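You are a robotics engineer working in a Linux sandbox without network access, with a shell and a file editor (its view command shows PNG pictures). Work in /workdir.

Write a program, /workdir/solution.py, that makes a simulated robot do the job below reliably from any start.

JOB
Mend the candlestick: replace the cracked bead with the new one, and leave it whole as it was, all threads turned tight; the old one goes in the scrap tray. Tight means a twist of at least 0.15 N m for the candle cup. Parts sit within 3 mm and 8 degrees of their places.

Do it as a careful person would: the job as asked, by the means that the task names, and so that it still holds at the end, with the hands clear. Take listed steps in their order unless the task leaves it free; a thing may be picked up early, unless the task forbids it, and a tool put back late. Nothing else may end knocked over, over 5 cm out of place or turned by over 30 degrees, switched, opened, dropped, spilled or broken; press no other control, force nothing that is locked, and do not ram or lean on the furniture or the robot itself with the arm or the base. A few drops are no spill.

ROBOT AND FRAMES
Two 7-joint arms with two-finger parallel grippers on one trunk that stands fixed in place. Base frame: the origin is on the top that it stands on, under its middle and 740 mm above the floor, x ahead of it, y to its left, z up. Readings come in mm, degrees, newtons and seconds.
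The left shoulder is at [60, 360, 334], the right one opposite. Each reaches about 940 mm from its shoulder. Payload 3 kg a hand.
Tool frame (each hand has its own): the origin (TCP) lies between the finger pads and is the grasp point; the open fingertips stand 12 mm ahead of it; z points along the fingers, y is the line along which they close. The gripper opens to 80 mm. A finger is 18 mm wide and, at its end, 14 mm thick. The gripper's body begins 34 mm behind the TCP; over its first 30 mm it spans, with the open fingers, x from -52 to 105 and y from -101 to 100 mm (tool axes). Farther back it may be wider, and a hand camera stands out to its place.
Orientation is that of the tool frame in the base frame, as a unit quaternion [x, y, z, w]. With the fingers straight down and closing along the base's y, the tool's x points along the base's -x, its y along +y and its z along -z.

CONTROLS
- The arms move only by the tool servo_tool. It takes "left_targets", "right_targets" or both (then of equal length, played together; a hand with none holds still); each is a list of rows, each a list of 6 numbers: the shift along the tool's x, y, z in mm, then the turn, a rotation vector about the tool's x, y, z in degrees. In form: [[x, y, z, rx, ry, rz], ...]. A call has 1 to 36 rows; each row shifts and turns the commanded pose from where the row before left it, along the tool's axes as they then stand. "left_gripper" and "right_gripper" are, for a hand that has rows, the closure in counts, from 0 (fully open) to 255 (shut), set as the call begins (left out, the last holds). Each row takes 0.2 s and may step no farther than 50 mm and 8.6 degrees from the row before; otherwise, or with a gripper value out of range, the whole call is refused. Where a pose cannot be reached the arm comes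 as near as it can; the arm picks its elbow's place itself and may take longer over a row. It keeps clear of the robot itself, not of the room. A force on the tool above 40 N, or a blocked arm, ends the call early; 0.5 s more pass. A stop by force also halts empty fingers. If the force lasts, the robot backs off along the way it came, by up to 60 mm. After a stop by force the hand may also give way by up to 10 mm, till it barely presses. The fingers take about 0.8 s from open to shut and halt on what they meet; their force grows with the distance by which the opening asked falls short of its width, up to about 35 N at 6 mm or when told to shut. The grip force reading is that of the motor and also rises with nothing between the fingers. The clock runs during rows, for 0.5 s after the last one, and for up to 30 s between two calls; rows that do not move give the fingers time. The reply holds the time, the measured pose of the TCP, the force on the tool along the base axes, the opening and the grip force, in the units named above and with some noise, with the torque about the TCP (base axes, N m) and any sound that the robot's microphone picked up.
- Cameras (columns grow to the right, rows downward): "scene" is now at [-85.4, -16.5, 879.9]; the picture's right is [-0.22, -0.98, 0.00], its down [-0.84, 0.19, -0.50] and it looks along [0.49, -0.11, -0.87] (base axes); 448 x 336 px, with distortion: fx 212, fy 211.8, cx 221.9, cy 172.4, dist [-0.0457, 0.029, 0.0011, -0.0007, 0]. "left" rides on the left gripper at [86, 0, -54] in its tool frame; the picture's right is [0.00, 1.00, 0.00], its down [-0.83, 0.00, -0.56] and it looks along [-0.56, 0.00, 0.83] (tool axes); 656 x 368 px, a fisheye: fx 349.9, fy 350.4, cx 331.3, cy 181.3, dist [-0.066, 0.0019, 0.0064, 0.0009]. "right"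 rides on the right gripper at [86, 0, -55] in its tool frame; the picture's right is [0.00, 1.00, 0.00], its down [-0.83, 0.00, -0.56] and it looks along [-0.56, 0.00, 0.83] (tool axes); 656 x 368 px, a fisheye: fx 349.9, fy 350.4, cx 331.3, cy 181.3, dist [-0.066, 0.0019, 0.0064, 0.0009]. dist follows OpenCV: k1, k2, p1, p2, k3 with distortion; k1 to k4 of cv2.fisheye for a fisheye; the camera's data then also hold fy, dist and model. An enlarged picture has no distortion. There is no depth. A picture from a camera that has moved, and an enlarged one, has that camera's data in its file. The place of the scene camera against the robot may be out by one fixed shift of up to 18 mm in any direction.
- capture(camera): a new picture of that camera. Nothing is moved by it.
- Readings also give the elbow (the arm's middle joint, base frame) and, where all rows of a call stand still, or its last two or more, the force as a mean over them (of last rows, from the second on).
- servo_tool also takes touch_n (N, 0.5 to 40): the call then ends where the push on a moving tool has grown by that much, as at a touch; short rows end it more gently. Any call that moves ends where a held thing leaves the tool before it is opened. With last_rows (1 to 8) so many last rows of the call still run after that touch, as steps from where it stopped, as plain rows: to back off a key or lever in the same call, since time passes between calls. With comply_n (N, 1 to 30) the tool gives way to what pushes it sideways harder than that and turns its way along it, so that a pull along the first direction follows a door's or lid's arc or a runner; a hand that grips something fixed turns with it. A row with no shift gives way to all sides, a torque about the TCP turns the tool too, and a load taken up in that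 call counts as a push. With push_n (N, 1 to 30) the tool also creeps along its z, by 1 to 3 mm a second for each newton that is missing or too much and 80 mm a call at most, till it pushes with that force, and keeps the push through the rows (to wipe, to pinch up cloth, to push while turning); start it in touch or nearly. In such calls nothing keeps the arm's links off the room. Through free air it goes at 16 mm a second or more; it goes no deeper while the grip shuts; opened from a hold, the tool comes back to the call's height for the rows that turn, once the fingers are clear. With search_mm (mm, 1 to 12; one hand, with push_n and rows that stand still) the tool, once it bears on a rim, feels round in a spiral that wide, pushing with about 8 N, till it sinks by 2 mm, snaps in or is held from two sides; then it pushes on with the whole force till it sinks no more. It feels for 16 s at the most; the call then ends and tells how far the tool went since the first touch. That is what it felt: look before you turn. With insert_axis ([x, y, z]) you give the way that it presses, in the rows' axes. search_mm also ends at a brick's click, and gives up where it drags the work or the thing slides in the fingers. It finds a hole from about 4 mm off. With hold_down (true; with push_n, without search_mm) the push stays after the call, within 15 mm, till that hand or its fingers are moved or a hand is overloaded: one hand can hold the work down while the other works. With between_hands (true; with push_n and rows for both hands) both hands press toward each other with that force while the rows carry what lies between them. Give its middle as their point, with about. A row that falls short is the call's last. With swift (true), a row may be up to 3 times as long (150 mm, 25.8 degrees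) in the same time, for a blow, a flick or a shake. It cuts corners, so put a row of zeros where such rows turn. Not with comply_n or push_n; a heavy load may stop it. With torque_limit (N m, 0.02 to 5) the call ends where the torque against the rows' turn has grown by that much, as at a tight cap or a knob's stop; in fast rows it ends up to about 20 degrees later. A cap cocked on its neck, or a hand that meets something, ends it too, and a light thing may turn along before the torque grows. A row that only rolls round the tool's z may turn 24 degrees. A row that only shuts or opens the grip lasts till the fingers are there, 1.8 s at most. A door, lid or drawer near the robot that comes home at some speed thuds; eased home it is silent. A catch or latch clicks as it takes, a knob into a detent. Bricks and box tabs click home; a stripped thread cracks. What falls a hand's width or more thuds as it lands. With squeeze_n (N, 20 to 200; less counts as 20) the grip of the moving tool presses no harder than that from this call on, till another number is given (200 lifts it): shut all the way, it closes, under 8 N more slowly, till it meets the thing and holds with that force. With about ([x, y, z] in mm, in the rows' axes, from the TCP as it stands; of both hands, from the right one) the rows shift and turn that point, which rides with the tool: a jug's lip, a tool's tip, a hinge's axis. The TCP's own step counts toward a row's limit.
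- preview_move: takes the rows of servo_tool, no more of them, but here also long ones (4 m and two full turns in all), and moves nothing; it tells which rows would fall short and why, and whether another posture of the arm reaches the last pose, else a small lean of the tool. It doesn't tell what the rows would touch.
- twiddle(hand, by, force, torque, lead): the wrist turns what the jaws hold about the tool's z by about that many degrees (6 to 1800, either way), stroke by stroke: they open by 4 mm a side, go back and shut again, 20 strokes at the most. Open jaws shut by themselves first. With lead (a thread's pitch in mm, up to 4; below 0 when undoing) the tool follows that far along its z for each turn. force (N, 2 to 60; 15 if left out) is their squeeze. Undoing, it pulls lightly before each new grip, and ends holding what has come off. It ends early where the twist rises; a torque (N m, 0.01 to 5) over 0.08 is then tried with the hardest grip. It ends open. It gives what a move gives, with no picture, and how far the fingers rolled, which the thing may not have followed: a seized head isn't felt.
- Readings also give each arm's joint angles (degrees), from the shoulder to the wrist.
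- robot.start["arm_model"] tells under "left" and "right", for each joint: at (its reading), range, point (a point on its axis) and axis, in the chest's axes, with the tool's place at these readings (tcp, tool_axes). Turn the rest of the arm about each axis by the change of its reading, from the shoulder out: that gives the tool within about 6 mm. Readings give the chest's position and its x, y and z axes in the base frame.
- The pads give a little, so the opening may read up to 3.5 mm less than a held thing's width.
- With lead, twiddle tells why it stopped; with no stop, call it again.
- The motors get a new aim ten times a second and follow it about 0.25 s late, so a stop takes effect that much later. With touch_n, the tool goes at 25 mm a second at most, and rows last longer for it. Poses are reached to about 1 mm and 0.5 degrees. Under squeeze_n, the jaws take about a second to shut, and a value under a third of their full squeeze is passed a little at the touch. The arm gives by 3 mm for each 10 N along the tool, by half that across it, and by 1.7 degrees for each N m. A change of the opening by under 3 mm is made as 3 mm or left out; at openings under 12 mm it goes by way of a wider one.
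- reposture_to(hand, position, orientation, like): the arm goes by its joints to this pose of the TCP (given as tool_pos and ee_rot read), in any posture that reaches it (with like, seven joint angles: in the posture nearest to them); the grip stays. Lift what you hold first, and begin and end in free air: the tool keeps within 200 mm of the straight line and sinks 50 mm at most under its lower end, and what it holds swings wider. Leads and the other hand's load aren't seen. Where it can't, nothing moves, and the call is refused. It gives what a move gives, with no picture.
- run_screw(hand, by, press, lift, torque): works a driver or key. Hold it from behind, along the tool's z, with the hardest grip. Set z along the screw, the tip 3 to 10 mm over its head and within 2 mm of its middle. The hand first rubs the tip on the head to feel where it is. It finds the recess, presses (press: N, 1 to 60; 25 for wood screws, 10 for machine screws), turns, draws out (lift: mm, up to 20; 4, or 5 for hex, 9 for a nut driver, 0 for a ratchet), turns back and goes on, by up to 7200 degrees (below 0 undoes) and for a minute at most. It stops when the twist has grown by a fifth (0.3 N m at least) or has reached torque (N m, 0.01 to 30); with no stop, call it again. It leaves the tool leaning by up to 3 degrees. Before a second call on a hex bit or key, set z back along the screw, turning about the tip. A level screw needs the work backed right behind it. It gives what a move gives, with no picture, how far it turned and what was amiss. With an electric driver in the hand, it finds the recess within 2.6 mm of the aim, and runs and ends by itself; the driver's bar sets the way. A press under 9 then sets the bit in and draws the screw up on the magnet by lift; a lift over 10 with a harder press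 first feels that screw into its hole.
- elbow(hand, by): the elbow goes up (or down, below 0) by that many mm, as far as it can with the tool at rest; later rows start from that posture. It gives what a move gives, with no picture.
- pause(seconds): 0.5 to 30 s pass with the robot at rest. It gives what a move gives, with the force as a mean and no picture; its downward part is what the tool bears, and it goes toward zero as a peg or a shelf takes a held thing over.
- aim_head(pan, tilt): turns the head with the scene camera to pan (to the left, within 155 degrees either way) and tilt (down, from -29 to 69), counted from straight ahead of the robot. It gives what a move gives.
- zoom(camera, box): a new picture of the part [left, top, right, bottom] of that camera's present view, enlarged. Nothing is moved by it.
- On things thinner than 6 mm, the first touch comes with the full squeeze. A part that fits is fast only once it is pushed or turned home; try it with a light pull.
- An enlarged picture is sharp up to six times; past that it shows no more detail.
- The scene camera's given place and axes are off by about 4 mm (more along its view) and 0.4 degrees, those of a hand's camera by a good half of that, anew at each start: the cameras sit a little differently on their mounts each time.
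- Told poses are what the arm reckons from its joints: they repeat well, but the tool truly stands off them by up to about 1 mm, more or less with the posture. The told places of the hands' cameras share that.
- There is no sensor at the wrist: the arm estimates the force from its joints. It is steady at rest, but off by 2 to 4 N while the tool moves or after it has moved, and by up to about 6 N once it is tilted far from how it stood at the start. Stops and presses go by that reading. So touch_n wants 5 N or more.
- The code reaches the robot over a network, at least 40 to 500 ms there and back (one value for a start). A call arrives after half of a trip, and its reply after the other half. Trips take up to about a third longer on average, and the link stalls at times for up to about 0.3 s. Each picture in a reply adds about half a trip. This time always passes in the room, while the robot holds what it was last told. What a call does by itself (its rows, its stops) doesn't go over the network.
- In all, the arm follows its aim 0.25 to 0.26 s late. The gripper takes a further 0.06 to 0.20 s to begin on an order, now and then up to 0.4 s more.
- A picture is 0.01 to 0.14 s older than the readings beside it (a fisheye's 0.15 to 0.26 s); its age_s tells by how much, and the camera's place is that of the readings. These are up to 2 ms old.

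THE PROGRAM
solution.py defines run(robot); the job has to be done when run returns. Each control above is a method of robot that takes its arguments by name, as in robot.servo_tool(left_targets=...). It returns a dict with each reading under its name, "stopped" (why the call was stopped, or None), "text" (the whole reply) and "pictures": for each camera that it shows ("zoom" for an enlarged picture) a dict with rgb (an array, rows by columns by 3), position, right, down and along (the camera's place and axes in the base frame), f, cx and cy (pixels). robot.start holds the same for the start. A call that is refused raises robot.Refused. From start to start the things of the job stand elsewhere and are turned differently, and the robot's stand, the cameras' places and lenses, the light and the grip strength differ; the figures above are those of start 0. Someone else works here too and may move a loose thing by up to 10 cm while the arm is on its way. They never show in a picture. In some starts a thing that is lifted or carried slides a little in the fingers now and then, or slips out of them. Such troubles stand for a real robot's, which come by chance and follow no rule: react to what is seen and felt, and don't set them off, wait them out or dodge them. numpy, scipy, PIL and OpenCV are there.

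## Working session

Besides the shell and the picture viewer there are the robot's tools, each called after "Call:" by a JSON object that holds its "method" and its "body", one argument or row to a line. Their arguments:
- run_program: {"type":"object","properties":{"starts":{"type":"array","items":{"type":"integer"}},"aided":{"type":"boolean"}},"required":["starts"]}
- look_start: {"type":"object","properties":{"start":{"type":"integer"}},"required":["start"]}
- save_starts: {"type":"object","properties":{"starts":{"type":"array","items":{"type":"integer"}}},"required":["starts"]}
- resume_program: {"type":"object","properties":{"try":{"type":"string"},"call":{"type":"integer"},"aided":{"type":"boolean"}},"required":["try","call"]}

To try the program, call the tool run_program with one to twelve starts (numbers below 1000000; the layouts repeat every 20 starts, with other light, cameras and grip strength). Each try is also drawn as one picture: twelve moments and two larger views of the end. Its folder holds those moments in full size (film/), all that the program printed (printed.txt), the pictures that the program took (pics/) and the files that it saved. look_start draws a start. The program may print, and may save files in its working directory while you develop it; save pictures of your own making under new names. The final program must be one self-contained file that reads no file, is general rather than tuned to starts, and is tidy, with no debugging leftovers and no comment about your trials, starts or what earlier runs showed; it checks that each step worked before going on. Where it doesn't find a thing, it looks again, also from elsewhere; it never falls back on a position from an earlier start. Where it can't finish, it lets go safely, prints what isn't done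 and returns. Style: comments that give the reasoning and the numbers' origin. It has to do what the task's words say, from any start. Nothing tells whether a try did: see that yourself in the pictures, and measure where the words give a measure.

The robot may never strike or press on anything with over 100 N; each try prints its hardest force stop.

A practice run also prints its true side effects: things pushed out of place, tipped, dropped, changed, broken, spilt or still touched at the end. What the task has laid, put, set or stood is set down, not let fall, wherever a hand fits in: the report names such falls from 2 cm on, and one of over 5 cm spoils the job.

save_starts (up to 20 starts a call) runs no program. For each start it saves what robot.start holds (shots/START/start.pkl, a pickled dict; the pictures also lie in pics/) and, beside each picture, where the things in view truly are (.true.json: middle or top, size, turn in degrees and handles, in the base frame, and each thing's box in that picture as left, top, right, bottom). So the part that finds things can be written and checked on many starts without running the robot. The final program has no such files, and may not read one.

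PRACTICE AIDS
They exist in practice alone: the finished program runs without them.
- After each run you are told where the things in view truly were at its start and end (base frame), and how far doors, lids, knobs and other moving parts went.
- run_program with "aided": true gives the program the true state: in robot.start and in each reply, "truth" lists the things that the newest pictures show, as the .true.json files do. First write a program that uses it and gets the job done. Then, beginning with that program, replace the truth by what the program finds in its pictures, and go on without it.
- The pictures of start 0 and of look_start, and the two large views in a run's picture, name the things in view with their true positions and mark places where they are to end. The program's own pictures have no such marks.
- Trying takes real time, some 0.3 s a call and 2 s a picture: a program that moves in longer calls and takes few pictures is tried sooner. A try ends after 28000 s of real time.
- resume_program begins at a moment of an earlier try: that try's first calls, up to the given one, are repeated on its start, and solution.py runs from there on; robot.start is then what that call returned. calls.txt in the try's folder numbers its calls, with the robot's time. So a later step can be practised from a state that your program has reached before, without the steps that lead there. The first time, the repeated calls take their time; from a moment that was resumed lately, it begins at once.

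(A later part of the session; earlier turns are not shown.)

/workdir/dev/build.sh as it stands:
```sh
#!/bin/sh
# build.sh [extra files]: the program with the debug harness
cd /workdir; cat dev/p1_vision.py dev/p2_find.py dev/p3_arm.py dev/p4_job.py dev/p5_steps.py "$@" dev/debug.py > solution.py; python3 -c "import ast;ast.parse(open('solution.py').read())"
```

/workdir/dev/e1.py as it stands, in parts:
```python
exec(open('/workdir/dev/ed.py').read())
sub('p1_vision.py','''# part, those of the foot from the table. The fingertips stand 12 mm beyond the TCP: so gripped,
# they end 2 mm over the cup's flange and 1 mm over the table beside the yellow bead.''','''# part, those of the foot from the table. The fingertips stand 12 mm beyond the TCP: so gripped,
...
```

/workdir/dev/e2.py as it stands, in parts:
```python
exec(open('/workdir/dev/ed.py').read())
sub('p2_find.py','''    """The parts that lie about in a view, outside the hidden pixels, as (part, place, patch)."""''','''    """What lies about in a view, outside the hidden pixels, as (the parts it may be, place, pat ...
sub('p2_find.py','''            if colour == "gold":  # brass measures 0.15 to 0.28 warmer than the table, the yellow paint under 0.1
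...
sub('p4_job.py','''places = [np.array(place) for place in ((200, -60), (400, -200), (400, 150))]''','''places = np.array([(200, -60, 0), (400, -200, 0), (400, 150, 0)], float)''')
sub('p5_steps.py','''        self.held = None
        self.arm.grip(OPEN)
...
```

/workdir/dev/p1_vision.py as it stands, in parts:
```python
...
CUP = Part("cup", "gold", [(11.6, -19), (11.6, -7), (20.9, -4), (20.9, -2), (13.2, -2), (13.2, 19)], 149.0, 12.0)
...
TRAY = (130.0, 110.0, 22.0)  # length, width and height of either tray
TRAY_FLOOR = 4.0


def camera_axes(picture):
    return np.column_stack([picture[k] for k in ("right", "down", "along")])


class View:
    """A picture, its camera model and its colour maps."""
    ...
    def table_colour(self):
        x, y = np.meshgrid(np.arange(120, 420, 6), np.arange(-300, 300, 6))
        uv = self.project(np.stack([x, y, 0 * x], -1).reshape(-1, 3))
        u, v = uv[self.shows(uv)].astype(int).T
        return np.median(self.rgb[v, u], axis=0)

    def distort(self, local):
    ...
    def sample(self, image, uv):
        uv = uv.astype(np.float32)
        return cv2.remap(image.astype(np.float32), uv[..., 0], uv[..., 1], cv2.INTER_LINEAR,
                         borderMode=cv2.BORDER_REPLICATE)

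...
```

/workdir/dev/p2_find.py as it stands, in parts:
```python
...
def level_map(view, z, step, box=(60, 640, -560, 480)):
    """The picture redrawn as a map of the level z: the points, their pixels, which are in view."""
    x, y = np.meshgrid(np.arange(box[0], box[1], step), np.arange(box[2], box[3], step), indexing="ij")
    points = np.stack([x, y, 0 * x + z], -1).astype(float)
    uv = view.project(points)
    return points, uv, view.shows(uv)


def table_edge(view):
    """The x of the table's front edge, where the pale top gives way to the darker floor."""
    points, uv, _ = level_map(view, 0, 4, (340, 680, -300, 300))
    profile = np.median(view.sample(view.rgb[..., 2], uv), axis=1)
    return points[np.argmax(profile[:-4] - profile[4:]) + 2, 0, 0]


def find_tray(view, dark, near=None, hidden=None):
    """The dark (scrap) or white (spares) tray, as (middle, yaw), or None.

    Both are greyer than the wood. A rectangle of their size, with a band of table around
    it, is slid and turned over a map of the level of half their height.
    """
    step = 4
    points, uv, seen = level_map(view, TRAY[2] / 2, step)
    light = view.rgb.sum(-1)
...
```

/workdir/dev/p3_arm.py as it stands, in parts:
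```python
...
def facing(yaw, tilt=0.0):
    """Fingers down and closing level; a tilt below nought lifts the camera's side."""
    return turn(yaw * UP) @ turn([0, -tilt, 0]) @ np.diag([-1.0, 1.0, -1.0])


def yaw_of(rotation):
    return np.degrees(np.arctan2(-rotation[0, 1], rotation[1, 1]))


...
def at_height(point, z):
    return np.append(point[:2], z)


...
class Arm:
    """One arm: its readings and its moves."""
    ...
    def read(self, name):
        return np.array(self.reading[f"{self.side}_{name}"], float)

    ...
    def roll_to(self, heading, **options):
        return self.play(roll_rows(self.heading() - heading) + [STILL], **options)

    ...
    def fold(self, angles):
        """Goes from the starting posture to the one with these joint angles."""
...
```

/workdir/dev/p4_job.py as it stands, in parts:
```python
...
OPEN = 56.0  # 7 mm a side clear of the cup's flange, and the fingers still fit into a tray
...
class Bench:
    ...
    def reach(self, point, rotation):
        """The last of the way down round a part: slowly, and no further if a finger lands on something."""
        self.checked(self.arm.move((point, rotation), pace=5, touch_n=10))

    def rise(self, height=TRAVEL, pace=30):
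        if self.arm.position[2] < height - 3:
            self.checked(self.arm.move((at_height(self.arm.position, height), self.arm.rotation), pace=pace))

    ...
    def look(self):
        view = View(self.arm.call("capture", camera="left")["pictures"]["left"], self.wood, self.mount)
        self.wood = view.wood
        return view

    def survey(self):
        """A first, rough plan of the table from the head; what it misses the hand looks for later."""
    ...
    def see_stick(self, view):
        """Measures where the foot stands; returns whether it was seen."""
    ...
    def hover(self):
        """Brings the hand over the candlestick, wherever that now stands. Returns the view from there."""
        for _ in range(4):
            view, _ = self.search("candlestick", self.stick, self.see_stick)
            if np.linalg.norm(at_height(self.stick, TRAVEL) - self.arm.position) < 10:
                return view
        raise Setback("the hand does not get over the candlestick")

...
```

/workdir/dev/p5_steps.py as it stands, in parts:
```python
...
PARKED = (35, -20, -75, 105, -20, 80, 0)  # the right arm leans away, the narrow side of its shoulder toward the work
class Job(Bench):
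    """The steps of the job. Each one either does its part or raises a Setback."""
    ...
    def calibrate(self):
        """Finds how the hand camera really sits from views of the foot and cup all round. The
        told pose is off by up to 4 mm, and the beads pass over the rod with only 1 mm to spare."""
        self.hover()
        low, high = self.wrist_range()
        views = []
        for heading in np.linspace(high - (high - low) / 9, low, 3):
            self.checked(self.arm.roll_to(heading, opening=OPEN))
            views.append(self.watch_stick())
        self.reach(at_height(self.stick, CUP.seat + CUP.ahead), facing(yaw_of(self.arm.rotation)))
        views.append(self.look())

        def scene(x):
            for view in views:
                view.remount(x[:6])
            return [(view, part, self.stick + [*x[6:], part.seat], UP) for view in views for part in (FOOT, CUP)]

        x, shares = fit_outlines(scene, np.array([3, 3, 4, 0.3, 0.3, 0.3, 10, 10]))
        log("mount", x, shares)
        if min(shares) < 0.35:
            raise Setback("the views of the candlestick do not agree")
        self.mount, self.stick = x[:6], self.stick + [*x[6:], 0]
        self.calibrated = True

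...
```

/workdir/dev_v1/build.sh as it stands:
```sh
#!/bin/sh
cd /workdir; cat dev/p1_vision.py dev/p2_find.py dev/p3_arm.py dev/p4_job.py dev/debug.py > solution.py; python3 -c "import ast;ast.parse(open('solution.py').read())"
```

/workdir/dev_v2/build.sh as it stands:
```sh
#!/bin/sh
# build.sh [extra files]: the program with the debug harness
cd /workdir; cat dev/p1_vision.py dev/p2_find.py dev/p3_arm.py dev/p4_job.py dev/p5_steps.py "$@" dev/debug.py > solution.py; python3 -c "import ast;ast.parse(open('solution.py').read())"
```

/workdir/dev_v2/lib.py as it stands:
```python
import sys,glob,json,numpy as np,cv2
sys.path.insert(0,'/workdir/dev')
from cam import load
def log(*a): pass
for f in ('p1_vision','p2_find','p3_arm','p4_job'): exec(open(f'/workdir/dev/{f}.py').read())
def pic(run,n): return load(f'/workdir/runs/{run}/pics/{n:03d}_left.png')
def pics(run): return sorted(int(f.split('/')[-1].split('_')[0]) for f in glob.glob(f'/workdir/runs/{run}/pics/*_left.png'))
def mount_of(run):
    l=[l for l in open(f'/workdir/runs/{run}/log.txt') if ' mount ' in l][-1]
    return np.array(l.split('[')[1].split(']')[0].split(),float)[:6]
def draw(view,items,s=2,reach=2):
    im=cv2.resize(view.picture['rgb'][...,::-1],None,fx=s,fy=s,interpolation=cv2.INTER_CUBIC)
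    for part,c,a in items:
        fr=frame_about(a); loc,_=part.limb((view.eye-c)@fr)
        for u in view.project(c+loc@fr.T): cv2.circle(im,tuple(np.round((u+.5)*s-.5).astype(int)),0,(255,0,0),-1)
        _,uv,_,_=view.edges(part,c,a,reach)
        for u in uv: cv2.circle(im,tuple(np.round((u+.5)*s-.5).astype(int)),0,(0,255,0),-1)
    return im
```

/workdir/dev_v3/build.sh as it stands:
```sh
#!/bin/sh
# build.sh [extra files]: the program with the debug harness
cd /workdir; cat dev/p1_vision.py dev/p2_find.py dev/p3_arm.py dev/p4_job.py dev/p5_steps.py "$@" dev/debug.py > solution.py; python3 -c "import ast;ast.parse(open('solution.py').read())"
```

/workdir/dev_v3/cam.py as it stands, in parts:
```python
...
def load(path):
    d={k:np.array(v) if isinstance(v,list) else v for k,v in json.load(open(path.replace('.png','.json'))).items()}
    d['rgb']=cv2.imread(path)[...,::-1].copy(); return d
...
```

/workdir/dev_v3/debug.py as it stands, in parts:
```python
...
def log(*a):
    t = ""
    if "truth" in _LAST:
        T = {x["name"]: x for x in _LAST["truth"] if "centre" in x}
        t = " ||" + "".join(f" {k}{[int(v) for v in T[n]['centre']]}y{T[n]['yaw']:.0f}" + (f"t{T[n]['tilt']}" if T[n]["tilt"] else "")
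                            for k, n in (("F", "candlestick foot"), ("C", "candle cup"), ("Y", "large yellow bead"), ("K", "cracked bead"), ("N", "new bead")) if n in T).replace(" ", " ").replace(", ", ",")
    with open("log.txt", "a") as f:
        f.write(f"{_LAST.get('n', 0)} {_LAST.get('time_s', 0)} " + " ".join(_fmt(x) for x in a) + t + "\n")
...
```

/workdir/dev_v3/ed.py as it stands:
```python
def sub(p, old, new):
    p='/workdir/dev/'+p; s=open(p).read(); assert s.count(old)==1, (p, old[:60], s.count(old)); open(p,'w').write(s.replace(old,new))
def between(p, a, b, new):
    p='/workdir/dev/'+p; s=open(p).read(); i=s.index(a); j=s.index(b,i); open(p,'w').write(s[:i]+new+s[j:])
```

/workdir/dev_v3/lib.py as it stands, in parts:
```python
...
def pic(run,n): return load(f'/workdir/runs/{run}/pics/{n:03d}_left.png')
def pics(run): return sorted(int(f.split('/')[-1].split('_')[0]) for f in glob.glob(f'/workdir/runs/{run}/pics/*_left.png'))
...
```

View /tmp/s1.png

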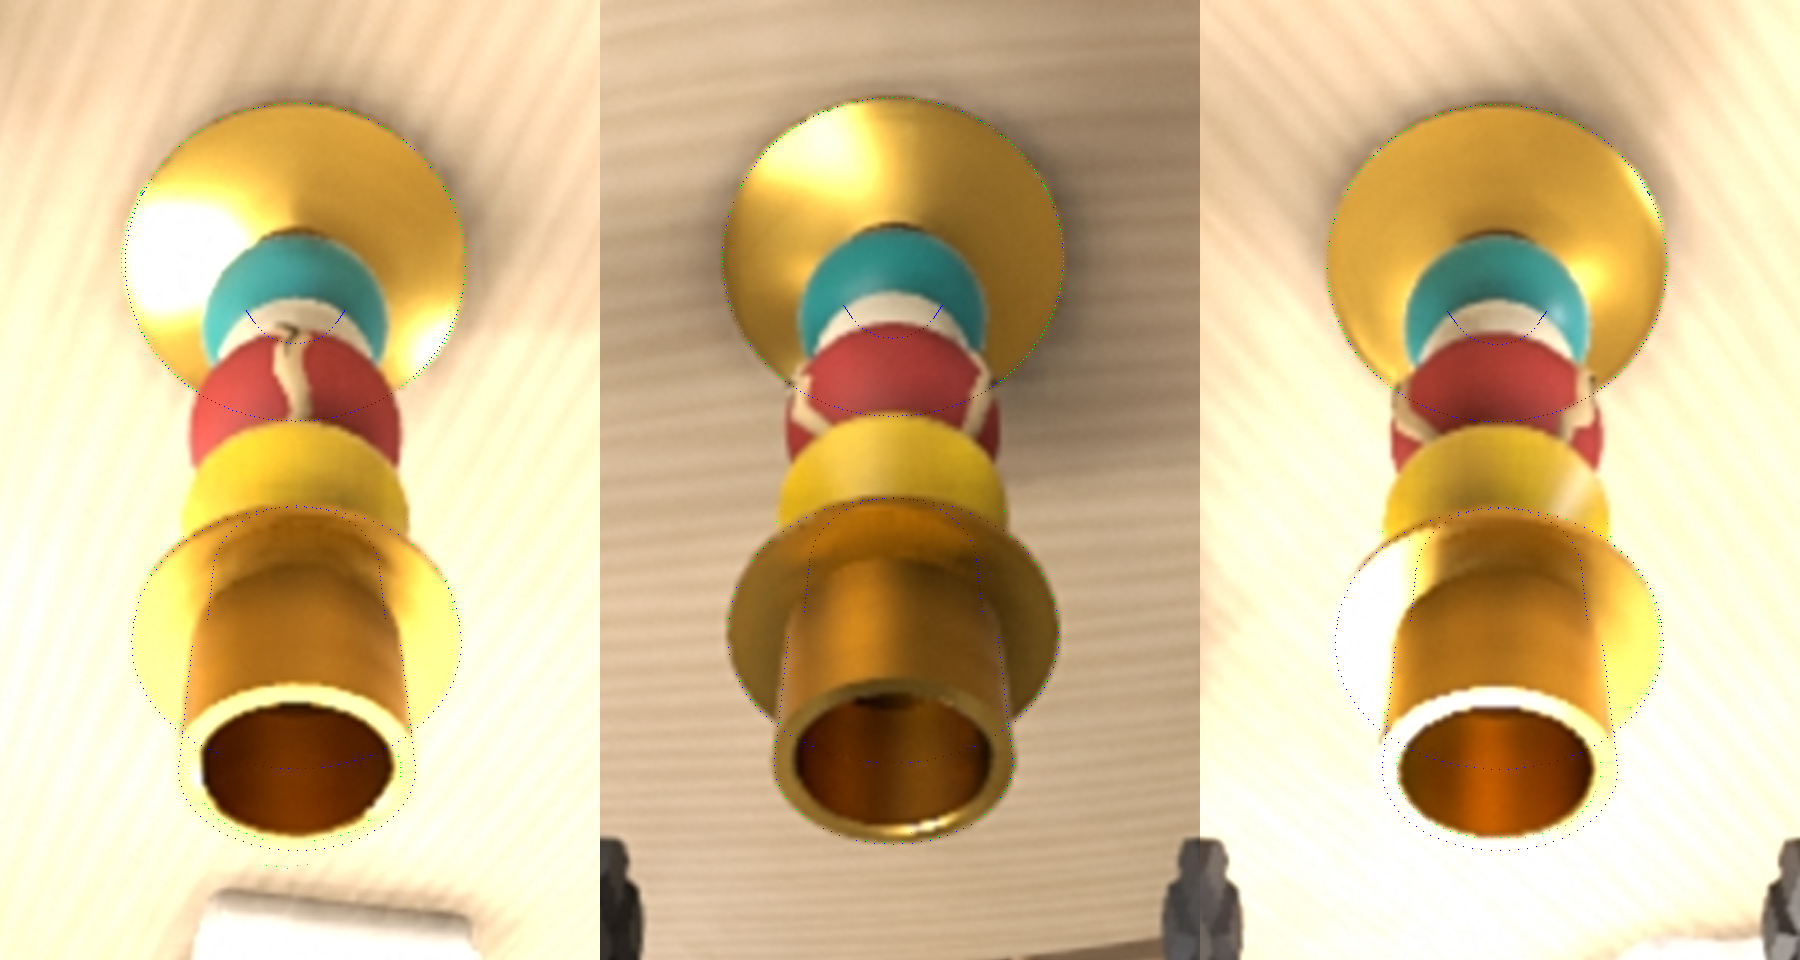

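```bash
cd /workdir; cp -r dev dev_v4
cat > dev/peek.py <<'E'


# ---- test build only: looks at the table and the candlestick from all round ----
def _peek(self):
    self.survey()
    with suppress(self.robot.Refused):
        Arm(self.robot, "right").fold(PARKED)
    self.hover()
    for heading in (75, 15, -45, -105, -165):
        self.arm.roll_to(heading, opening=OPEN)
        view = self.look()
        log("peek", heading, self.see_stick(view), self.stick, yaw_of(self.arm.rotation))
    self.reach(at_height(self.stick, CUP.seat + CUP.ahead), facing(yaw_of(self.arm.rotation)))
    for heading in (-165, -105, -45, 15, 75):
        self.arm.roll_to(heading, opening=OPEN)
        view = self.look()
        log("peek", heading, self.see_stick(view), self.stick, yaw_of(self.arm.rotation))
    self.rise()
Job.mend = _peek
Job.withdraw = lambda self: None
E
sh dev/build.sh dev/peek.py
```

```text
(no output)
```

Call:
{"method": "run_program", "body": {
  "starts": [100,101,102,103,104,105,106,107,108,109,110,111],
  "aided": true
}}

```text
start 100: the program ran to its end; ended at 28 s after 28 calls; force stops 0; side effects: none; picture: runs/019_start100/film.png
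truly, at the start (base frame, mm): candlestick foot middle [407.0, -84.0, 70.0], turned 126.0 degrees; large teal bead middle [407.0, -84.0, 41.0], turned 126.0 degrees; large cream bead middle [407.0, -84.0, 66.0], turned 126.0 degrees; new bead middle [300.0, -305.0, 20.0], turned 119.0 degrees; large yellow bead middle [407.0, -84.0, 118.0], turned 126.0 degrees; candle cup middle [407.0, -84.0, 149.0], turned 126.0 degrees; cracked bead middle [407.0, -84.0, 90.0], turned 126.0 degrees; scrap top [413.0, 116.0, 4.0], turned 129.0 degrees; scrap tray middle [413.0, 116.0, 11.0], turned 129.0 degrees; spares tray middle [300.0, -305.0, 11.0], turned 119.0 degrees
truly, at the end (base frame, mm): candlestick foot middle [407.0, -84.0, 70.0], turned 126.0 degrees; large teal bead middle [407.0, -84.0, 41.0], turned 126.0 degrees; large cream bead middle [407.0, -84.0, 66.0], turned 126.0 degrees; new bead middle [300.0, -305.0, 20.0], turned 119.0 degrees; large yellow bead middle [407.0, -84.0, 118.0], turned 126.0 degrees; candle cup middle [407.0, -84.0, 149.0], turned 126.0 degrees; cracked bead middle [407.0, -84.0, 90.0], turned 126.0 degrees; scrap top [413.0, 116.0, 4.0], turned 129.0 degrees; scrap tray middle [413.0, 116.0, 11.0], turned 129.0 degrees; spares tray middle [300.0, -305.0, 11.0], turned 119.0 degrees
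The candlestick is mended.
cpu 1.1

start 101: the program ran to its end; ended at 36 s after 31 calls; force stops 0; side effects: none; picture: runs/019_start101/film.png
truly, at the start (base frame, mm): candlestick foot middle [257.0, -63.0, 70.0], turned 81.0 degrees; large teal bead middle [257.0, -63.0, 41.0], turned 81.0 degrees; large cream bead middle [257.0, -63.0, 66.0], turned 81.0 degrees; new bead middle [301.0, -309.0, 20.0], turned 109.0 degrees; large yellow bead middle [257.0, -63.0, 118.0], turned 81.0 degrees; candle cup middle [257.0, -63.0, 149.0], turned 81.0 degrees; cracked bead middle [257.0, -63.0, 90.0], turned 81.0 degrees; scrap top [290.0, 125.0, 4.0], turned 65.0 degrees; spares tray middle [301.0, -309.0, 11.0], turned 109.0 degrees
truly, at the end (base frame, mm): candlestick foot middle [257.0, -63.0, 70.0], turned 81.0 degrees; large teal bead middle [257.0, -63.0, 41.0], turned 81.0 degrees; large cream bead middle [257.0, -63.0, 66.0], turned 81.0 degrees; new bead middle [301.0, -309.0, 20.0], turned 109.0 degrees; large yellow bead middle [257.0, -63.0, 118.0], turned 81.0 degrees; candle cup middle [257.0, -63.0, 149.0], turned 81.0 degrees; cracked bead middle [257.0, -63.0, 90.0], turned 81.0 degrees; scrap top [290.0, 125.0, 4.0], turned 65.0 degrees; scrap tray middle [290.0, 125.0, 11.0], turned 65.0 degrees; spares tray middle [301.0, -309.0, 11.0], turned 109.0 degrees
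The candlestick is mended.
cpu 1.2

start 102: the program ran to its end; ended at 26 s after 31 calls; force stops 0; side effects: none; picture: runs/019_start102/film.png
truly, at the start (base frame, mm): candlestick foot middle [222.0, -39.0, 70.0], turned 61.0 degrees; large teal bead middle [222.0, -39.0, 41.0], turned 61.0 degrees; large cream bead middle [222.0, -39.0, 66.0], turned 61.0 degrees; new bead middle [341.0, -234.0, 20.0], turned 58.0 degrees; large yellow bead middle [222.0, -39.0, 118.0], turned 61.0 degrees; candle cup middle [222.0, -39.0, 149.0], turned 61.0 degrees; cracked bead middle [222.0, -39.0, 90.0], turned 61.0 degrees; scrap top [239.0, 191.0, 4.0], turned 66.0 degrees; spares tray middle [341.0, -234.0, 11.0], turned 58.0 degrees
truly, at the end (base frame, mm): candlestick foot middle [222.0, -39.0, 70.0], turned 61.0 degrees; large teal bead middle [222.0, -39.0, 41.0], turned 61.0 degrees; large cream bead middle [222.0, -39.0, 66.0], turned 61.0 degrees; new bead middle [341.0, -234.0, 20.0], turned 58.0 degrees; large yellow bead middle [222.0, -39.0, 118.0], turned 61.0 degrees; candle cup middle [222.0, -39.0, 149.0], turned 61.0 degrees; cracked bead middle [222.0, -39.0, 90.0], turned 61.0 degrees; scrap top [239.0, 191.0, 4.0], turned 66.0 degrees; spares tray middle [341.0, -234.0, 11.0], turned 58.0 degrees; scrap tray middle [239.0, 191.0, 11.0], turned 66.0 degrees
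The candlestick is mended.
cpu 1.2

start 103: the program ran to its end; ended at 24 s after 28 calls; force stops 0; side effects: none; picture: runs/019_start103/film.png
truly, at the start (base frame, mm): candlestick foot middle [231.0, -49.0, 70.0], turned 119.0 degrees; large teal bead middle [231.0, -49.0, 41.0], turned 119.0 degrees; large cream bead middle [231.0, -49.0, 66.0], turned 119.0 degrees; new bead middle [323.0, -297.0, 20.0], turned 97.0 degrees; candle cup middle [231.0, -49.0, 149.0], turned 119.0 degrees; cracked bead middle [231.0, -49.0, 90.0], turned 119.0 degrees; scrap top [289.0, 270.0, 4.0], turned 124.0 degrees; scrap tray middle [289.0, 270.0, 11.0], turned 124.0 degrees; spares tray middle [323.0, -297.0, 11.0], turned 97.0 degrees
truly, at the end (base frame, mm): candlestick foot middle [231.0, -49.0, 70.0], turned 119.0 degrees; large teal bead middle [231.0, -49.0, 41.0], turned 119.0 degrees; large cream bead middle [231.0, -49.0, 66.0], turned 119.0 degrees; new bead middle [323.0, -297.0, 20.0], turned 97.0 degrees; large yellow bead middle [231.0, -49.0, 118.0], turned 119.0 degrees; candle cup middle [231.0, -49.0, 149.0], turned 119.0 degrees; cracked bead middle [231.0, -49.0, 90.0], turned 119.0 degrees; scrap top [289.0, 270.0, 4.0], turned 124.0 degrees; spares tray middle [323.0, -297.0, 11.0], turned 97.0 degrees; scrap tray middle [289.0, 270.0, 11.0], turned 124.0 degrees
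The candlestick is mended.
cpu 1.1

start 104: the program ran to its end; ended at 30 s after 31 calls; force stops 0; side effects: none; picture: runs/019_start104/film.png
truly, at the start (base frame, mm): candlestick foot middle [282.0, -28.0, 70.0], turned 87.0 degrees; large teal bead middle [282.0, -28.0, 41.0], turned 87.0 degrees; large cream bead middle [282.0, -28.0, 66.0], turned 87.0 degrees; new bead middle [256.0, -348.0, 20.0], turned 68.0 degrees; large yellow bead middle [282.0, -28.0, 118.0], turned 87.0 degrees; candle cup middle [282.0, -28.0, 149.0], turned 87.0 degrees; cracked bead middle [282.0, -28.0, 90.0], turned 87.0 degrees; scrap top [225.0, 179.0, 4.0], turned 91.0 degrees
truly, at the end (base frame, mm): candlestick foot middle [282.0, -28.0, 70.0], turned 87.0 degrees; large teal bead middle [282.0, -28.0, 41.0], turned 87.0 degrees; large cream bead middle [282.0, -28.0, 66.0], turned 87.0 degrees; new bead middle [256.0, -348.0, 20.0], turned 68.0 degrees; large yellow bead middle [282.0, -28.0, 118.0], turned 87.0 degrees; candle cup middle [282.0, -28.0, 149.0], turned 87.0 degrees; cracked bead middle [282.0, -28.0, 90.0], turned 87.0 degrees; scrap top [225.0, 179.0, 4.0], turned 91.0 degrees; scrap tray middle [225.0, 179.0, 11.0], turned 91.0 degrees; spares tray middle [256.0, -348.0, 11.0], turned 68.0 degrees
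The candlestick is mended.
cpu 1.3

start 105: the program ran to its end; ended at 37 s after 31 calls; force stops 0; side effects: none; picture: runs/019_start105/film.png
truly, at the start (base frame, mm): candlestick foot middle [224.0, -85.0, 70.0], turned 90.0 degrees; large teal bead middle [224.0, -85.0, 41.0], turned 90.0 degrees; large cream bead middle [224.0, -85.0, 66.0], turned 90.0 degrees; new bead middle [322.0, -327.0, 20.0], turned 82.0 degrees; large yellow bead middle [224.0, -85.0, 118.0], turned 90.0 degrees; candle cup middle [224.0, -85.0, 149.0], turned 90.0 degrees; cracked bead middle [224.0, -85.0, 90.0], turned 90.0 degrees; scrap top [361.0, 142.0, 4.0], turned 102.0 degrees; spares tray middle [322.0, -327.0, 11.0], turned 82.0 degrees; scrap tray middle [361.0, 142.0, 11.0], turned 102.0 degrees
truly, at the end (base frame, mm): candlestick foot middle [224.0, -85.0, 70.0], turned 90.0 degrees; large teal bead middle [224.0, -85.0, 41.0], turned 90.0 degrees; large cream bead middle [224.0, -85.0, 66.0], turned 90.0 degrees; new bead middle [322.0, -327.0, 20.0], turned 82.0 degrees; large yellow bead middle [224.0, -85.0, 118.0], turned 90.0 degrees; candle cup middle [224.0, -85.0, 149.0], turned 90.0 degrees; cracked bead middle [224.0, -85.0, 90.0], turned 90.0 degrees; scrap top [361.0, 142.0, 4.0], turned 102.0 degrees; spares tray middle [322.0, -327.0, 11.0], turned 82.0 degrees; scrap tray middle [361.0, 142.0, 11.0], turned 102.0 degrees
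The candlestick is mended.
cpu 1.3

start 106: the program ran to its end; ended at 25 s after 28 calls; force stops 0; side effects: none; picture: runs/019_start106/film.png
truly, at the start (base frame, mm): candlestick foot middle [209.0, -52.0, 70.0], turned 115.0 degrees; large teal bead middle [209.0, -52.0, 41.0], turned 115.0 degrees; large cream bead middle [209.0, -52.0, 66.0], turned 115.0 degrees; new bead middle [237.0, -235.0, 20.0], turned 108.0 degrees; candle cup middle [209.0, -52.0, 149.0], turned 115.0 degrees; cracked bead middle [209.0, -52.0, 90.0], turned 115.0 degrees; scrap top [230.0, 224.0, 4.0], turned 58.0 degrees; spares tray middle [237.0, -235.0, 11.0], turned 108.0 degrees; scrap tray middle [230.0, 224.0, 11.0], turned 58.0 degrees
truly, at the end (base frame, mm): candlestick foot middle [209.0, -52.0, 70.0], turned 115.0 degrees; large teal bead middle [209.0, -52.0, 41.0], turned 115.0 degrees; large cream bead middle [209.0, -52.0, 66.0], turned 115.0 degrees; new bead middle [237.0, -235.0, 20.0], turned 108.0 degrees; large yellow bead middle [209.0, -52.0, 118.0], turned 115.0 degrees; candle cup middle [209.0, -52.0, 149.0], turned 115.0 degrees; cracked bead middle [209.0, -52.0, 90.0], turned 115.0 degrees; scrap top [230.0, 224.0, 4.0], turned 58.0 degrees; spares tray middle [237.0, -235.0, 11.0], turned 108.0 degrees; scrap tray middle [230.0, 224.0, 11.0], turned 58.0 degrees
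The candlestick is mended.
cpu 1.0

start 107: the program ran to its end; ended at 25 s after 28 calls; force stops 0; side effects: none; picture: runs/019_start107/film.png
truly, at the start (base frame, mm): candlestick foot middle [285.0, -95.0, 70.0], turned 131.0 degrees; large teal bead middle [285.0, -95.0, 41.0], turned 131.0 degrees; large cream bead middle [285.0, -95.0, 66.0], turned 131.0 degrees; new bead middle [374.0, -309.0, 20.0], turned 100.0 degrees; large yellow bead middle [285.0, -95.0, 118.0], turned 131.0 degrees; candle cup middle [285.0, -95.0, 149.0], turned 131.0 degrees; cracked bead middle [285.0, -95.0, 90.0], turned 131.0 degrees; scrap top [278.0, 153.0, 4.0], turned 79.0 degrees; spares tray middle [374.0, -309.0, 11.0], turned 100.0 degrees
truly, at the end (base frame, mm): candlestick foot middle [285.0, -95.0, 70.0], turned 131.0 degrees; large teal bead middle [285.0, -95.0, 41.0], turned 131.0 degrees; large cream bead middle [285.0, -95.0, 66.0], turned 131.0 degrees; new bead middle [374.0, -309.0, 20.0], turned 100.0 degrees; large yellow bead middle [285.0, -95.0, 118.0], turned 131.0 degrees; candle cup middle [285.0, -95.0, 149.0], turned 131.0 degrees; cracked bead middle [285.0, -95.0, 90.0], turned 131.0 degrees; scrap top [278.0, 153.0, 4.0], turned 79.0 degrees; spares tray middle [374.0, -309.0, 11.0], turned 100.0 degrees; scrap tray middle [278.0, 153.0, 11.0], turned 79.0 degrees
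The candlestick is mended.
cpu 1.1

start 108: the program ran to its end; ended at 27 s after 31 calls; force stops 0; side effects: none; picture: runs/019_start108/film.png
truly, at the start (base frame, mm): candlestick foot middle [243.0, -130.0, 70.0], turned 102.0 degrees; large teal bead middle [243.0, -130.0, 41.0], turned 102.0 degrees; large cream bead middle [243.0, -130.0, 66.0], turned 102.0 degrees; new bead middle [352.0, -317.0, 20.0], turned 105.0 degrees; candle cup middle [243.0, -130.0, 149.0], turned 102.0 degrees; cracked bead middle [243.0, -130.0, 90.0], turned 102.0 degrees; scrap top [348.0, 145.0, 4.0], turned 58.0 degrees; spares tray middle [352.0, -317.0, 11.0], turned 105.0 degrees; scrap tray middle [348.0, 145.0, 11.0], turned 58.0 degrees
truly, at the end (base frame, mm): candlestick foot middle [243.0, -130.0, 70.0], turned 102.0 degrees; large teal bead middle [243.0, -130.0, 41.0], turned 102.0 degrees; large cream bead middle [243.0, -130.0, 66.0], turned 102.0 degrees; new bead middle [352.0, -317.0, 20.0], turned 105.0 degrees; large yellow bead middle [243.0, -130.0, 118.0], turned 102.0 degrees; candle cup middle [243.0, -130.0, 149.0], turned 102.0 degrees; cracked bead middle [243.0, -130.0, 90.0], turned 102.0 degrees; scrap top [348.0, 145.0, 4.0], turned 58.0 degrees; spares tray middle [352.0, -317.0, 11.0], turned 105.0 degrees; scrap tray middle [348.0, 145.0, 11.0], turned 58.0 degrees
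The candlestick is mended.
cpu 1.1

start 109: the program ran to its end; ended at 35 s after 28 calls; force stops 0; side effects: none; picture: runs/019_start109/film.png
truly, at the start (base frame, mm): candlestick foot middle [334.0, -56.0, 70.0], turned 89.0 degrees; large teal bead middle [334.0, -56.0, 41.0], turned 89.0 degrees; large cream bead middle [334.0, -56.0, 66.0], turned 89.0 degrees; new bead middle [296.0, -361.0, 20.0], turned 105.0 degrees; large yellow bead middle [334.0, -56.0, 118.0], turned 89.0 degrees; candle cup middle [334.0, -56.0, 149.0], turned 89.0 degrees; cracked bead middle [334.0, -56.0, 90.0], turned 89.0 degrees; scrap top [296.0, 120.0, 4.0], turned 90.0 degrees; scrap tray middle [296.0, 120.0, 11.0], turned 90.0 degrees; spares tray middle [296.0, -361.0, 11.0], turned 105.0 degrees
truly, at the end (base frame, mm): candlestick foot middle [334.0, -56.0, 70.0], turned 89.0 degrees; large teal bead middle [334.0, -56.0, 41.0], turned 89.0 degrees; large cream bead middle [334.0, -56.0, 66.0], turned 89.0 degrees; new bead middle [296.0, -361.0, 20.0], turned 105.0 degrees; large yellow bead middle [334.0, -56.0, 118.0], turned 89.0 degrees; candle cup middle [334.0, -56.0, 149.0], turned 89.0 degrees; cracked bead middle [334.0, -56.0, 90.0], turned 89.0 degrees; scrap top [296.0, 120.0, 4.0], turned 90.0 degrees; scrap tray middle [296.0, 120.0, 11.0], turned 90.0 degrees; spares tray middle [296.0, -361.0, 11.0], turned 105.0 degrees
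The candlestick is mended.
cpu 1.1

start 110: the program ran to its end; ended at 30 s after 28 calls; force stops 0; side effects: none; picture: runs/019_start110/film.png
truly, at the start (base frame, mm): candlestick foot middle [193.0, -4.0, 70.0], turned 77.0 degrees; large teal bead middle [193.0, -4.0, 41.0], turned 77.0 degrees; new bead middle [309.0, -300.0, 20.0], turned 98.0 degrees; candle cup middle [193.0, -4.0, 149.0], turned 77.0 degrees; cracked bead middle [193.0, -4.0, 90.0], turned 77.0 degrees; scrap top [333.0, 180.0, 4.0], turned 65.0 degrees; scrap tray middle [333.0, 180.0, 11.0], turned 65.0 degrees
truly, at the end (base frame, mm): candlestick foot middle [193.0, -4.0, 70.0], turned 77.0 degrees; large teal bead middle [193.0, -4.0, 41.0], turned 77.0 degrees; large cream bead middle [193.0, -4.0, 66.0], turned 77.0 degrees; new bead middle [309.0, -300.0, 20.0], turned 98.0 degrees; large yellow bead middle [193.0, -4.0, 118.0], turned 77.0 degrees; candle cup middle [193.0, -4.0, 149.0], turned 77.0 degrees; cracked bead middle [193.0, -4.0, 90.0], turned 77.0 degrees; scrap top [333.0, 180.0, 4.0], turned 65.0 degrees; scrap tray middle [333.0, 180.0, 11.0], turned 65.0 degrees; spares tray middle [309.0, -300.0, 11.0], turned 98.0 degrees
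The candlestick is mended.
cpu 1.1

start 111: the program ran to its end; ended at 28 s after 31 calls; force stops 0; side effects: none; picture: runs/019_start111/film.png
truly, at the start (base frame, mm): candlestick foot middle [384.0, -109.0, 70.0], turned 76.0 degrees; large teal bead middle [384.0, -109.0, 41.0], turned 76.0 degrees; large cream bead middle [384.0, -109.0, 66.0], turned 76.0 degrees; new bead middle [311.0, -283.0, 20.0], turned 93.0 degrees; large yellow bead middle [384.0, -109.0, 118.0], turned 76.0 degrees; candle cup middle [384.0, -109.0, 149.0], turned 76.0 degrees; cracked bead middle [384.0, -109.0, 90.0], turned 76.0 degrees; scrap top [317.0, 203.0, 4.0], turned 85.0 degrees; spares tray middle [311.0, -283.0, 11.0], turned 93.0 degrees; scrap tray middle [317.0, 203.0, 11.0], turned 85.0 degrees
truly, at the end (base frame, mm): candlestick foot middle [384.0, -109.0, 70.0], turned 76.0 degrees; large teal bead middle [384.0, -109.0, 41.0], turned 76.0 degrees; large cream bead middle [384.0, -109.0, 66.0], turned 76.0 degrees; new bead middle [311.0, -283.0, 20.0], turned 93.0 degrees; large yellow bead middle [384.0, -109.0, 118.0], turned 76.0 degrees; candle cup middle [384.0, -109.0, 149.0], turned 76.0 degrees; cracked bead middle [384.0, -109.0, 90.0], turned 76.0 degrees; scrap top [317.0, 203.0, 4.0], turned 85.0 degrees; spares tray middle [311.0, -283.0, 11.0], turned 93.0 degrees; scrap tray middle [317.0, 203.0, 11.0], turned 85.0 degrees
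The candlestick is mended.
cpu 1.2
```

```bash
cd /workdir; cat > dev/t_f.py <<'E'
exec(open('/workdir/dev/lib.py').read())
import sys,os
for d in sorted(glob.glob('/workdir/runs/01[6-9]_*')+glob.glob('/workdir/runs/02*_*')):
    run=os.path.basename(d)
    P=pics(run)[1:12]
    sat=[]
    for n in P:
        im=pic(run,n)['rgb'][60:260,200:460]
        sat.append((im[...,1]>248).mean())
    print(run, np.round(max(sat),2), end=' | ')
E
python3 dev/t_f.py
```

```text
016_start10 0.03 | 016_start11 0.0 | 016_start12 0.02 | 016_start16 0.01 | 016_start17 0.01 | 016_start19 0.02 | 016_start4 0.03 | 016_start5 0.03 | 016_start6 0.08 | 016_start7 0.01 | 016_start8 0.02 | 016_start9 0.02 | 017_start16 0.01 | 017_start19 0.02 | 017_start20 0.02 | 017_start21 0.01 | 017_start22 0.03 | 017_start23 0.04 | 017_start24 0.02 | 017_start33 0.01 | 017_start34 0.02 | 017_start35 0.01 | 017_start37 0.02 | 017_start38 0.03 | 018_start40 0.03 | 018_start41 0.02 | 018_start42 0.03 | 018_start43 0.04 | 018_start45 0.03 | 018_start47 0.02 | 018_start48 0.02 | 018_start50 0.58 | 018_start52 0.02 | 018_start55 0.01 | 018_start56 0.02 | 018_start57 0.05 | 019_start100 0.02 | 019_start101 0.01 | 019_start102 0.02 | 019_start103 0.04 | 019_start104 0.1 | 019_start105 0.06 | 019_start106 0.06 | 019_start107 0.01 | 019_start108 0.03 | 019_start109 0.01 | 019_start110 0.03 | 019_start111 0.03 | 
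```

```bash
cd /workdir; cat > dev/t_g.py <<'E'
exec(open('/workdir/dev/lib.py').read())
import os
runs=['018_start40','017_start20','019_start104','019_start105','018_start45','019_start107','018_start47','018_start50','018_start56','019_start110']
rows=[]
for run in runs:
    v=View(load(f'/workdir/runs/{run}/pics/001_scene.png'))
    p,uv,_=level_map(v,0,3,(300,720,-300,300))
    rgb=v.sample(v.rgb,uv)[::-1,::-1,::-1]
    w=v.sample(v.warm,uv)[::-1,::-1]; g=v.sample(v.golden,uv)[::-1,::-1]
    f=lambda a:np.repeat(np.clip(128+800*a,0,255)[...,None],3,-1)
    rows.append(np.vstack([rgb,f(w),f(g)]).astype(np.uint8))
cv2.imwrite('/tmp/s1.png',np.hstack(rows))
E
python3 dev/t_g.py
```

```text
(no output)
```

View /tmp/s1.png

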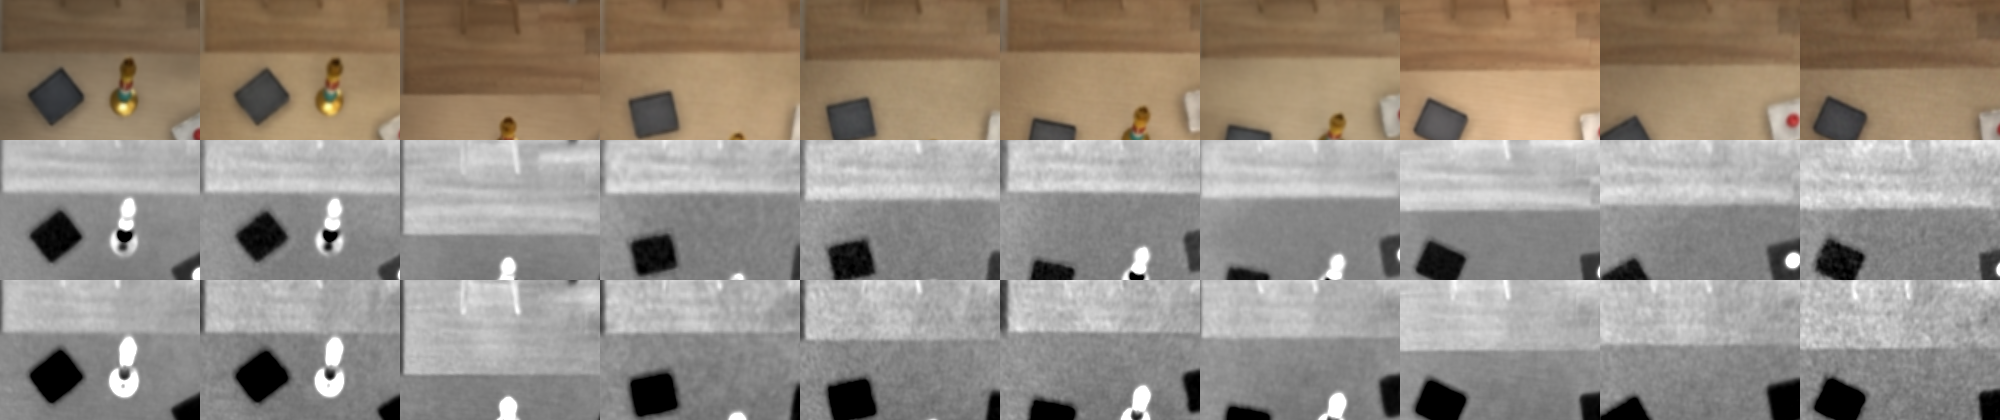

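```bash
cd /workdir; cat > /tmp/e.py <<'E'
exec(open('/workdir/dev/ed.py').read())
between('p2_find.py','def table_edge','def find_tray','''def table_edge(view):
    """The x of the table's front edge: beyond it lies the floor, which is redder by about 0.1."""
    points, uv, _ = level_map(view, 0, 4, (340, 680, -300, 300))
    floor = np.median(view.sample(view.warm, uv), axis=1) > 0.045
    return points[np.argmin(np.cumsum(floor - 0.5)), 0, 0]


''')
sub('p1_vision.py','''        return np.median(self.rgb[v, u], axis=0)
''','''        pixels = self.rgb[v, u]
        return np.median(pixels[pixels[:, 0] <= max(WHITE, np.percentile(pixels[:, 0], 5))], axis=0)
''')
sub('p1_vision.py','''def camera_axes(picture):''','''WHITE = 245  # from here on a colour channel is clipped


def camera_axes(picture):''')
sub('p1_vision.py','TRAY_FLOOR = 4.0\n\n\nWHITE','TRAY_FLOOR = 4.0\nWHITE')
sub('p5_steps.py','if min(shares) < 0.35:','if np.median(shares) < 0.45:')
E
python3 /tmp/e.py; cat > dev/t_g.py <<'E'
exec(open('/workdir/dev/lib.py').read())
import os,collections
R=collections.defaultdict(list)
for f in glob.glob('/workdir/runs/*/pics/000_scene.png')+glob.glob('/workdir/shots/*/pics/*scene.png'):
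    s=int(f.split('/')[-3].split('start')[-1])
    R[s%20].append((s,int(table_edge(View(load(f))))))
for k in sorted(R): print(k,[e for s,e in sorted(set(R[k]))])
E
python3 dev/t_g.py
```

```text
0 [572, 556, 556, 560]
1 [560, 564, 556, 536]
2 [504, 508, 508, 504]
3 [556, 548, 556, 568]
4 [448, 436, 436]
5 [560, 536, 556]
6 [508, 516]
7 [568, 540, 556]
8 [564, 536, 568]
9 [544, 564]
10 [496, 508, 512]
11 [564, 560]
12 [552, 556]
13 [540, 544]
14 [552, 552]
15 [552, 556, 556]
16 [508, 524]
17 [540, 548, 548]
18 [552, 540]
19 [556]
```

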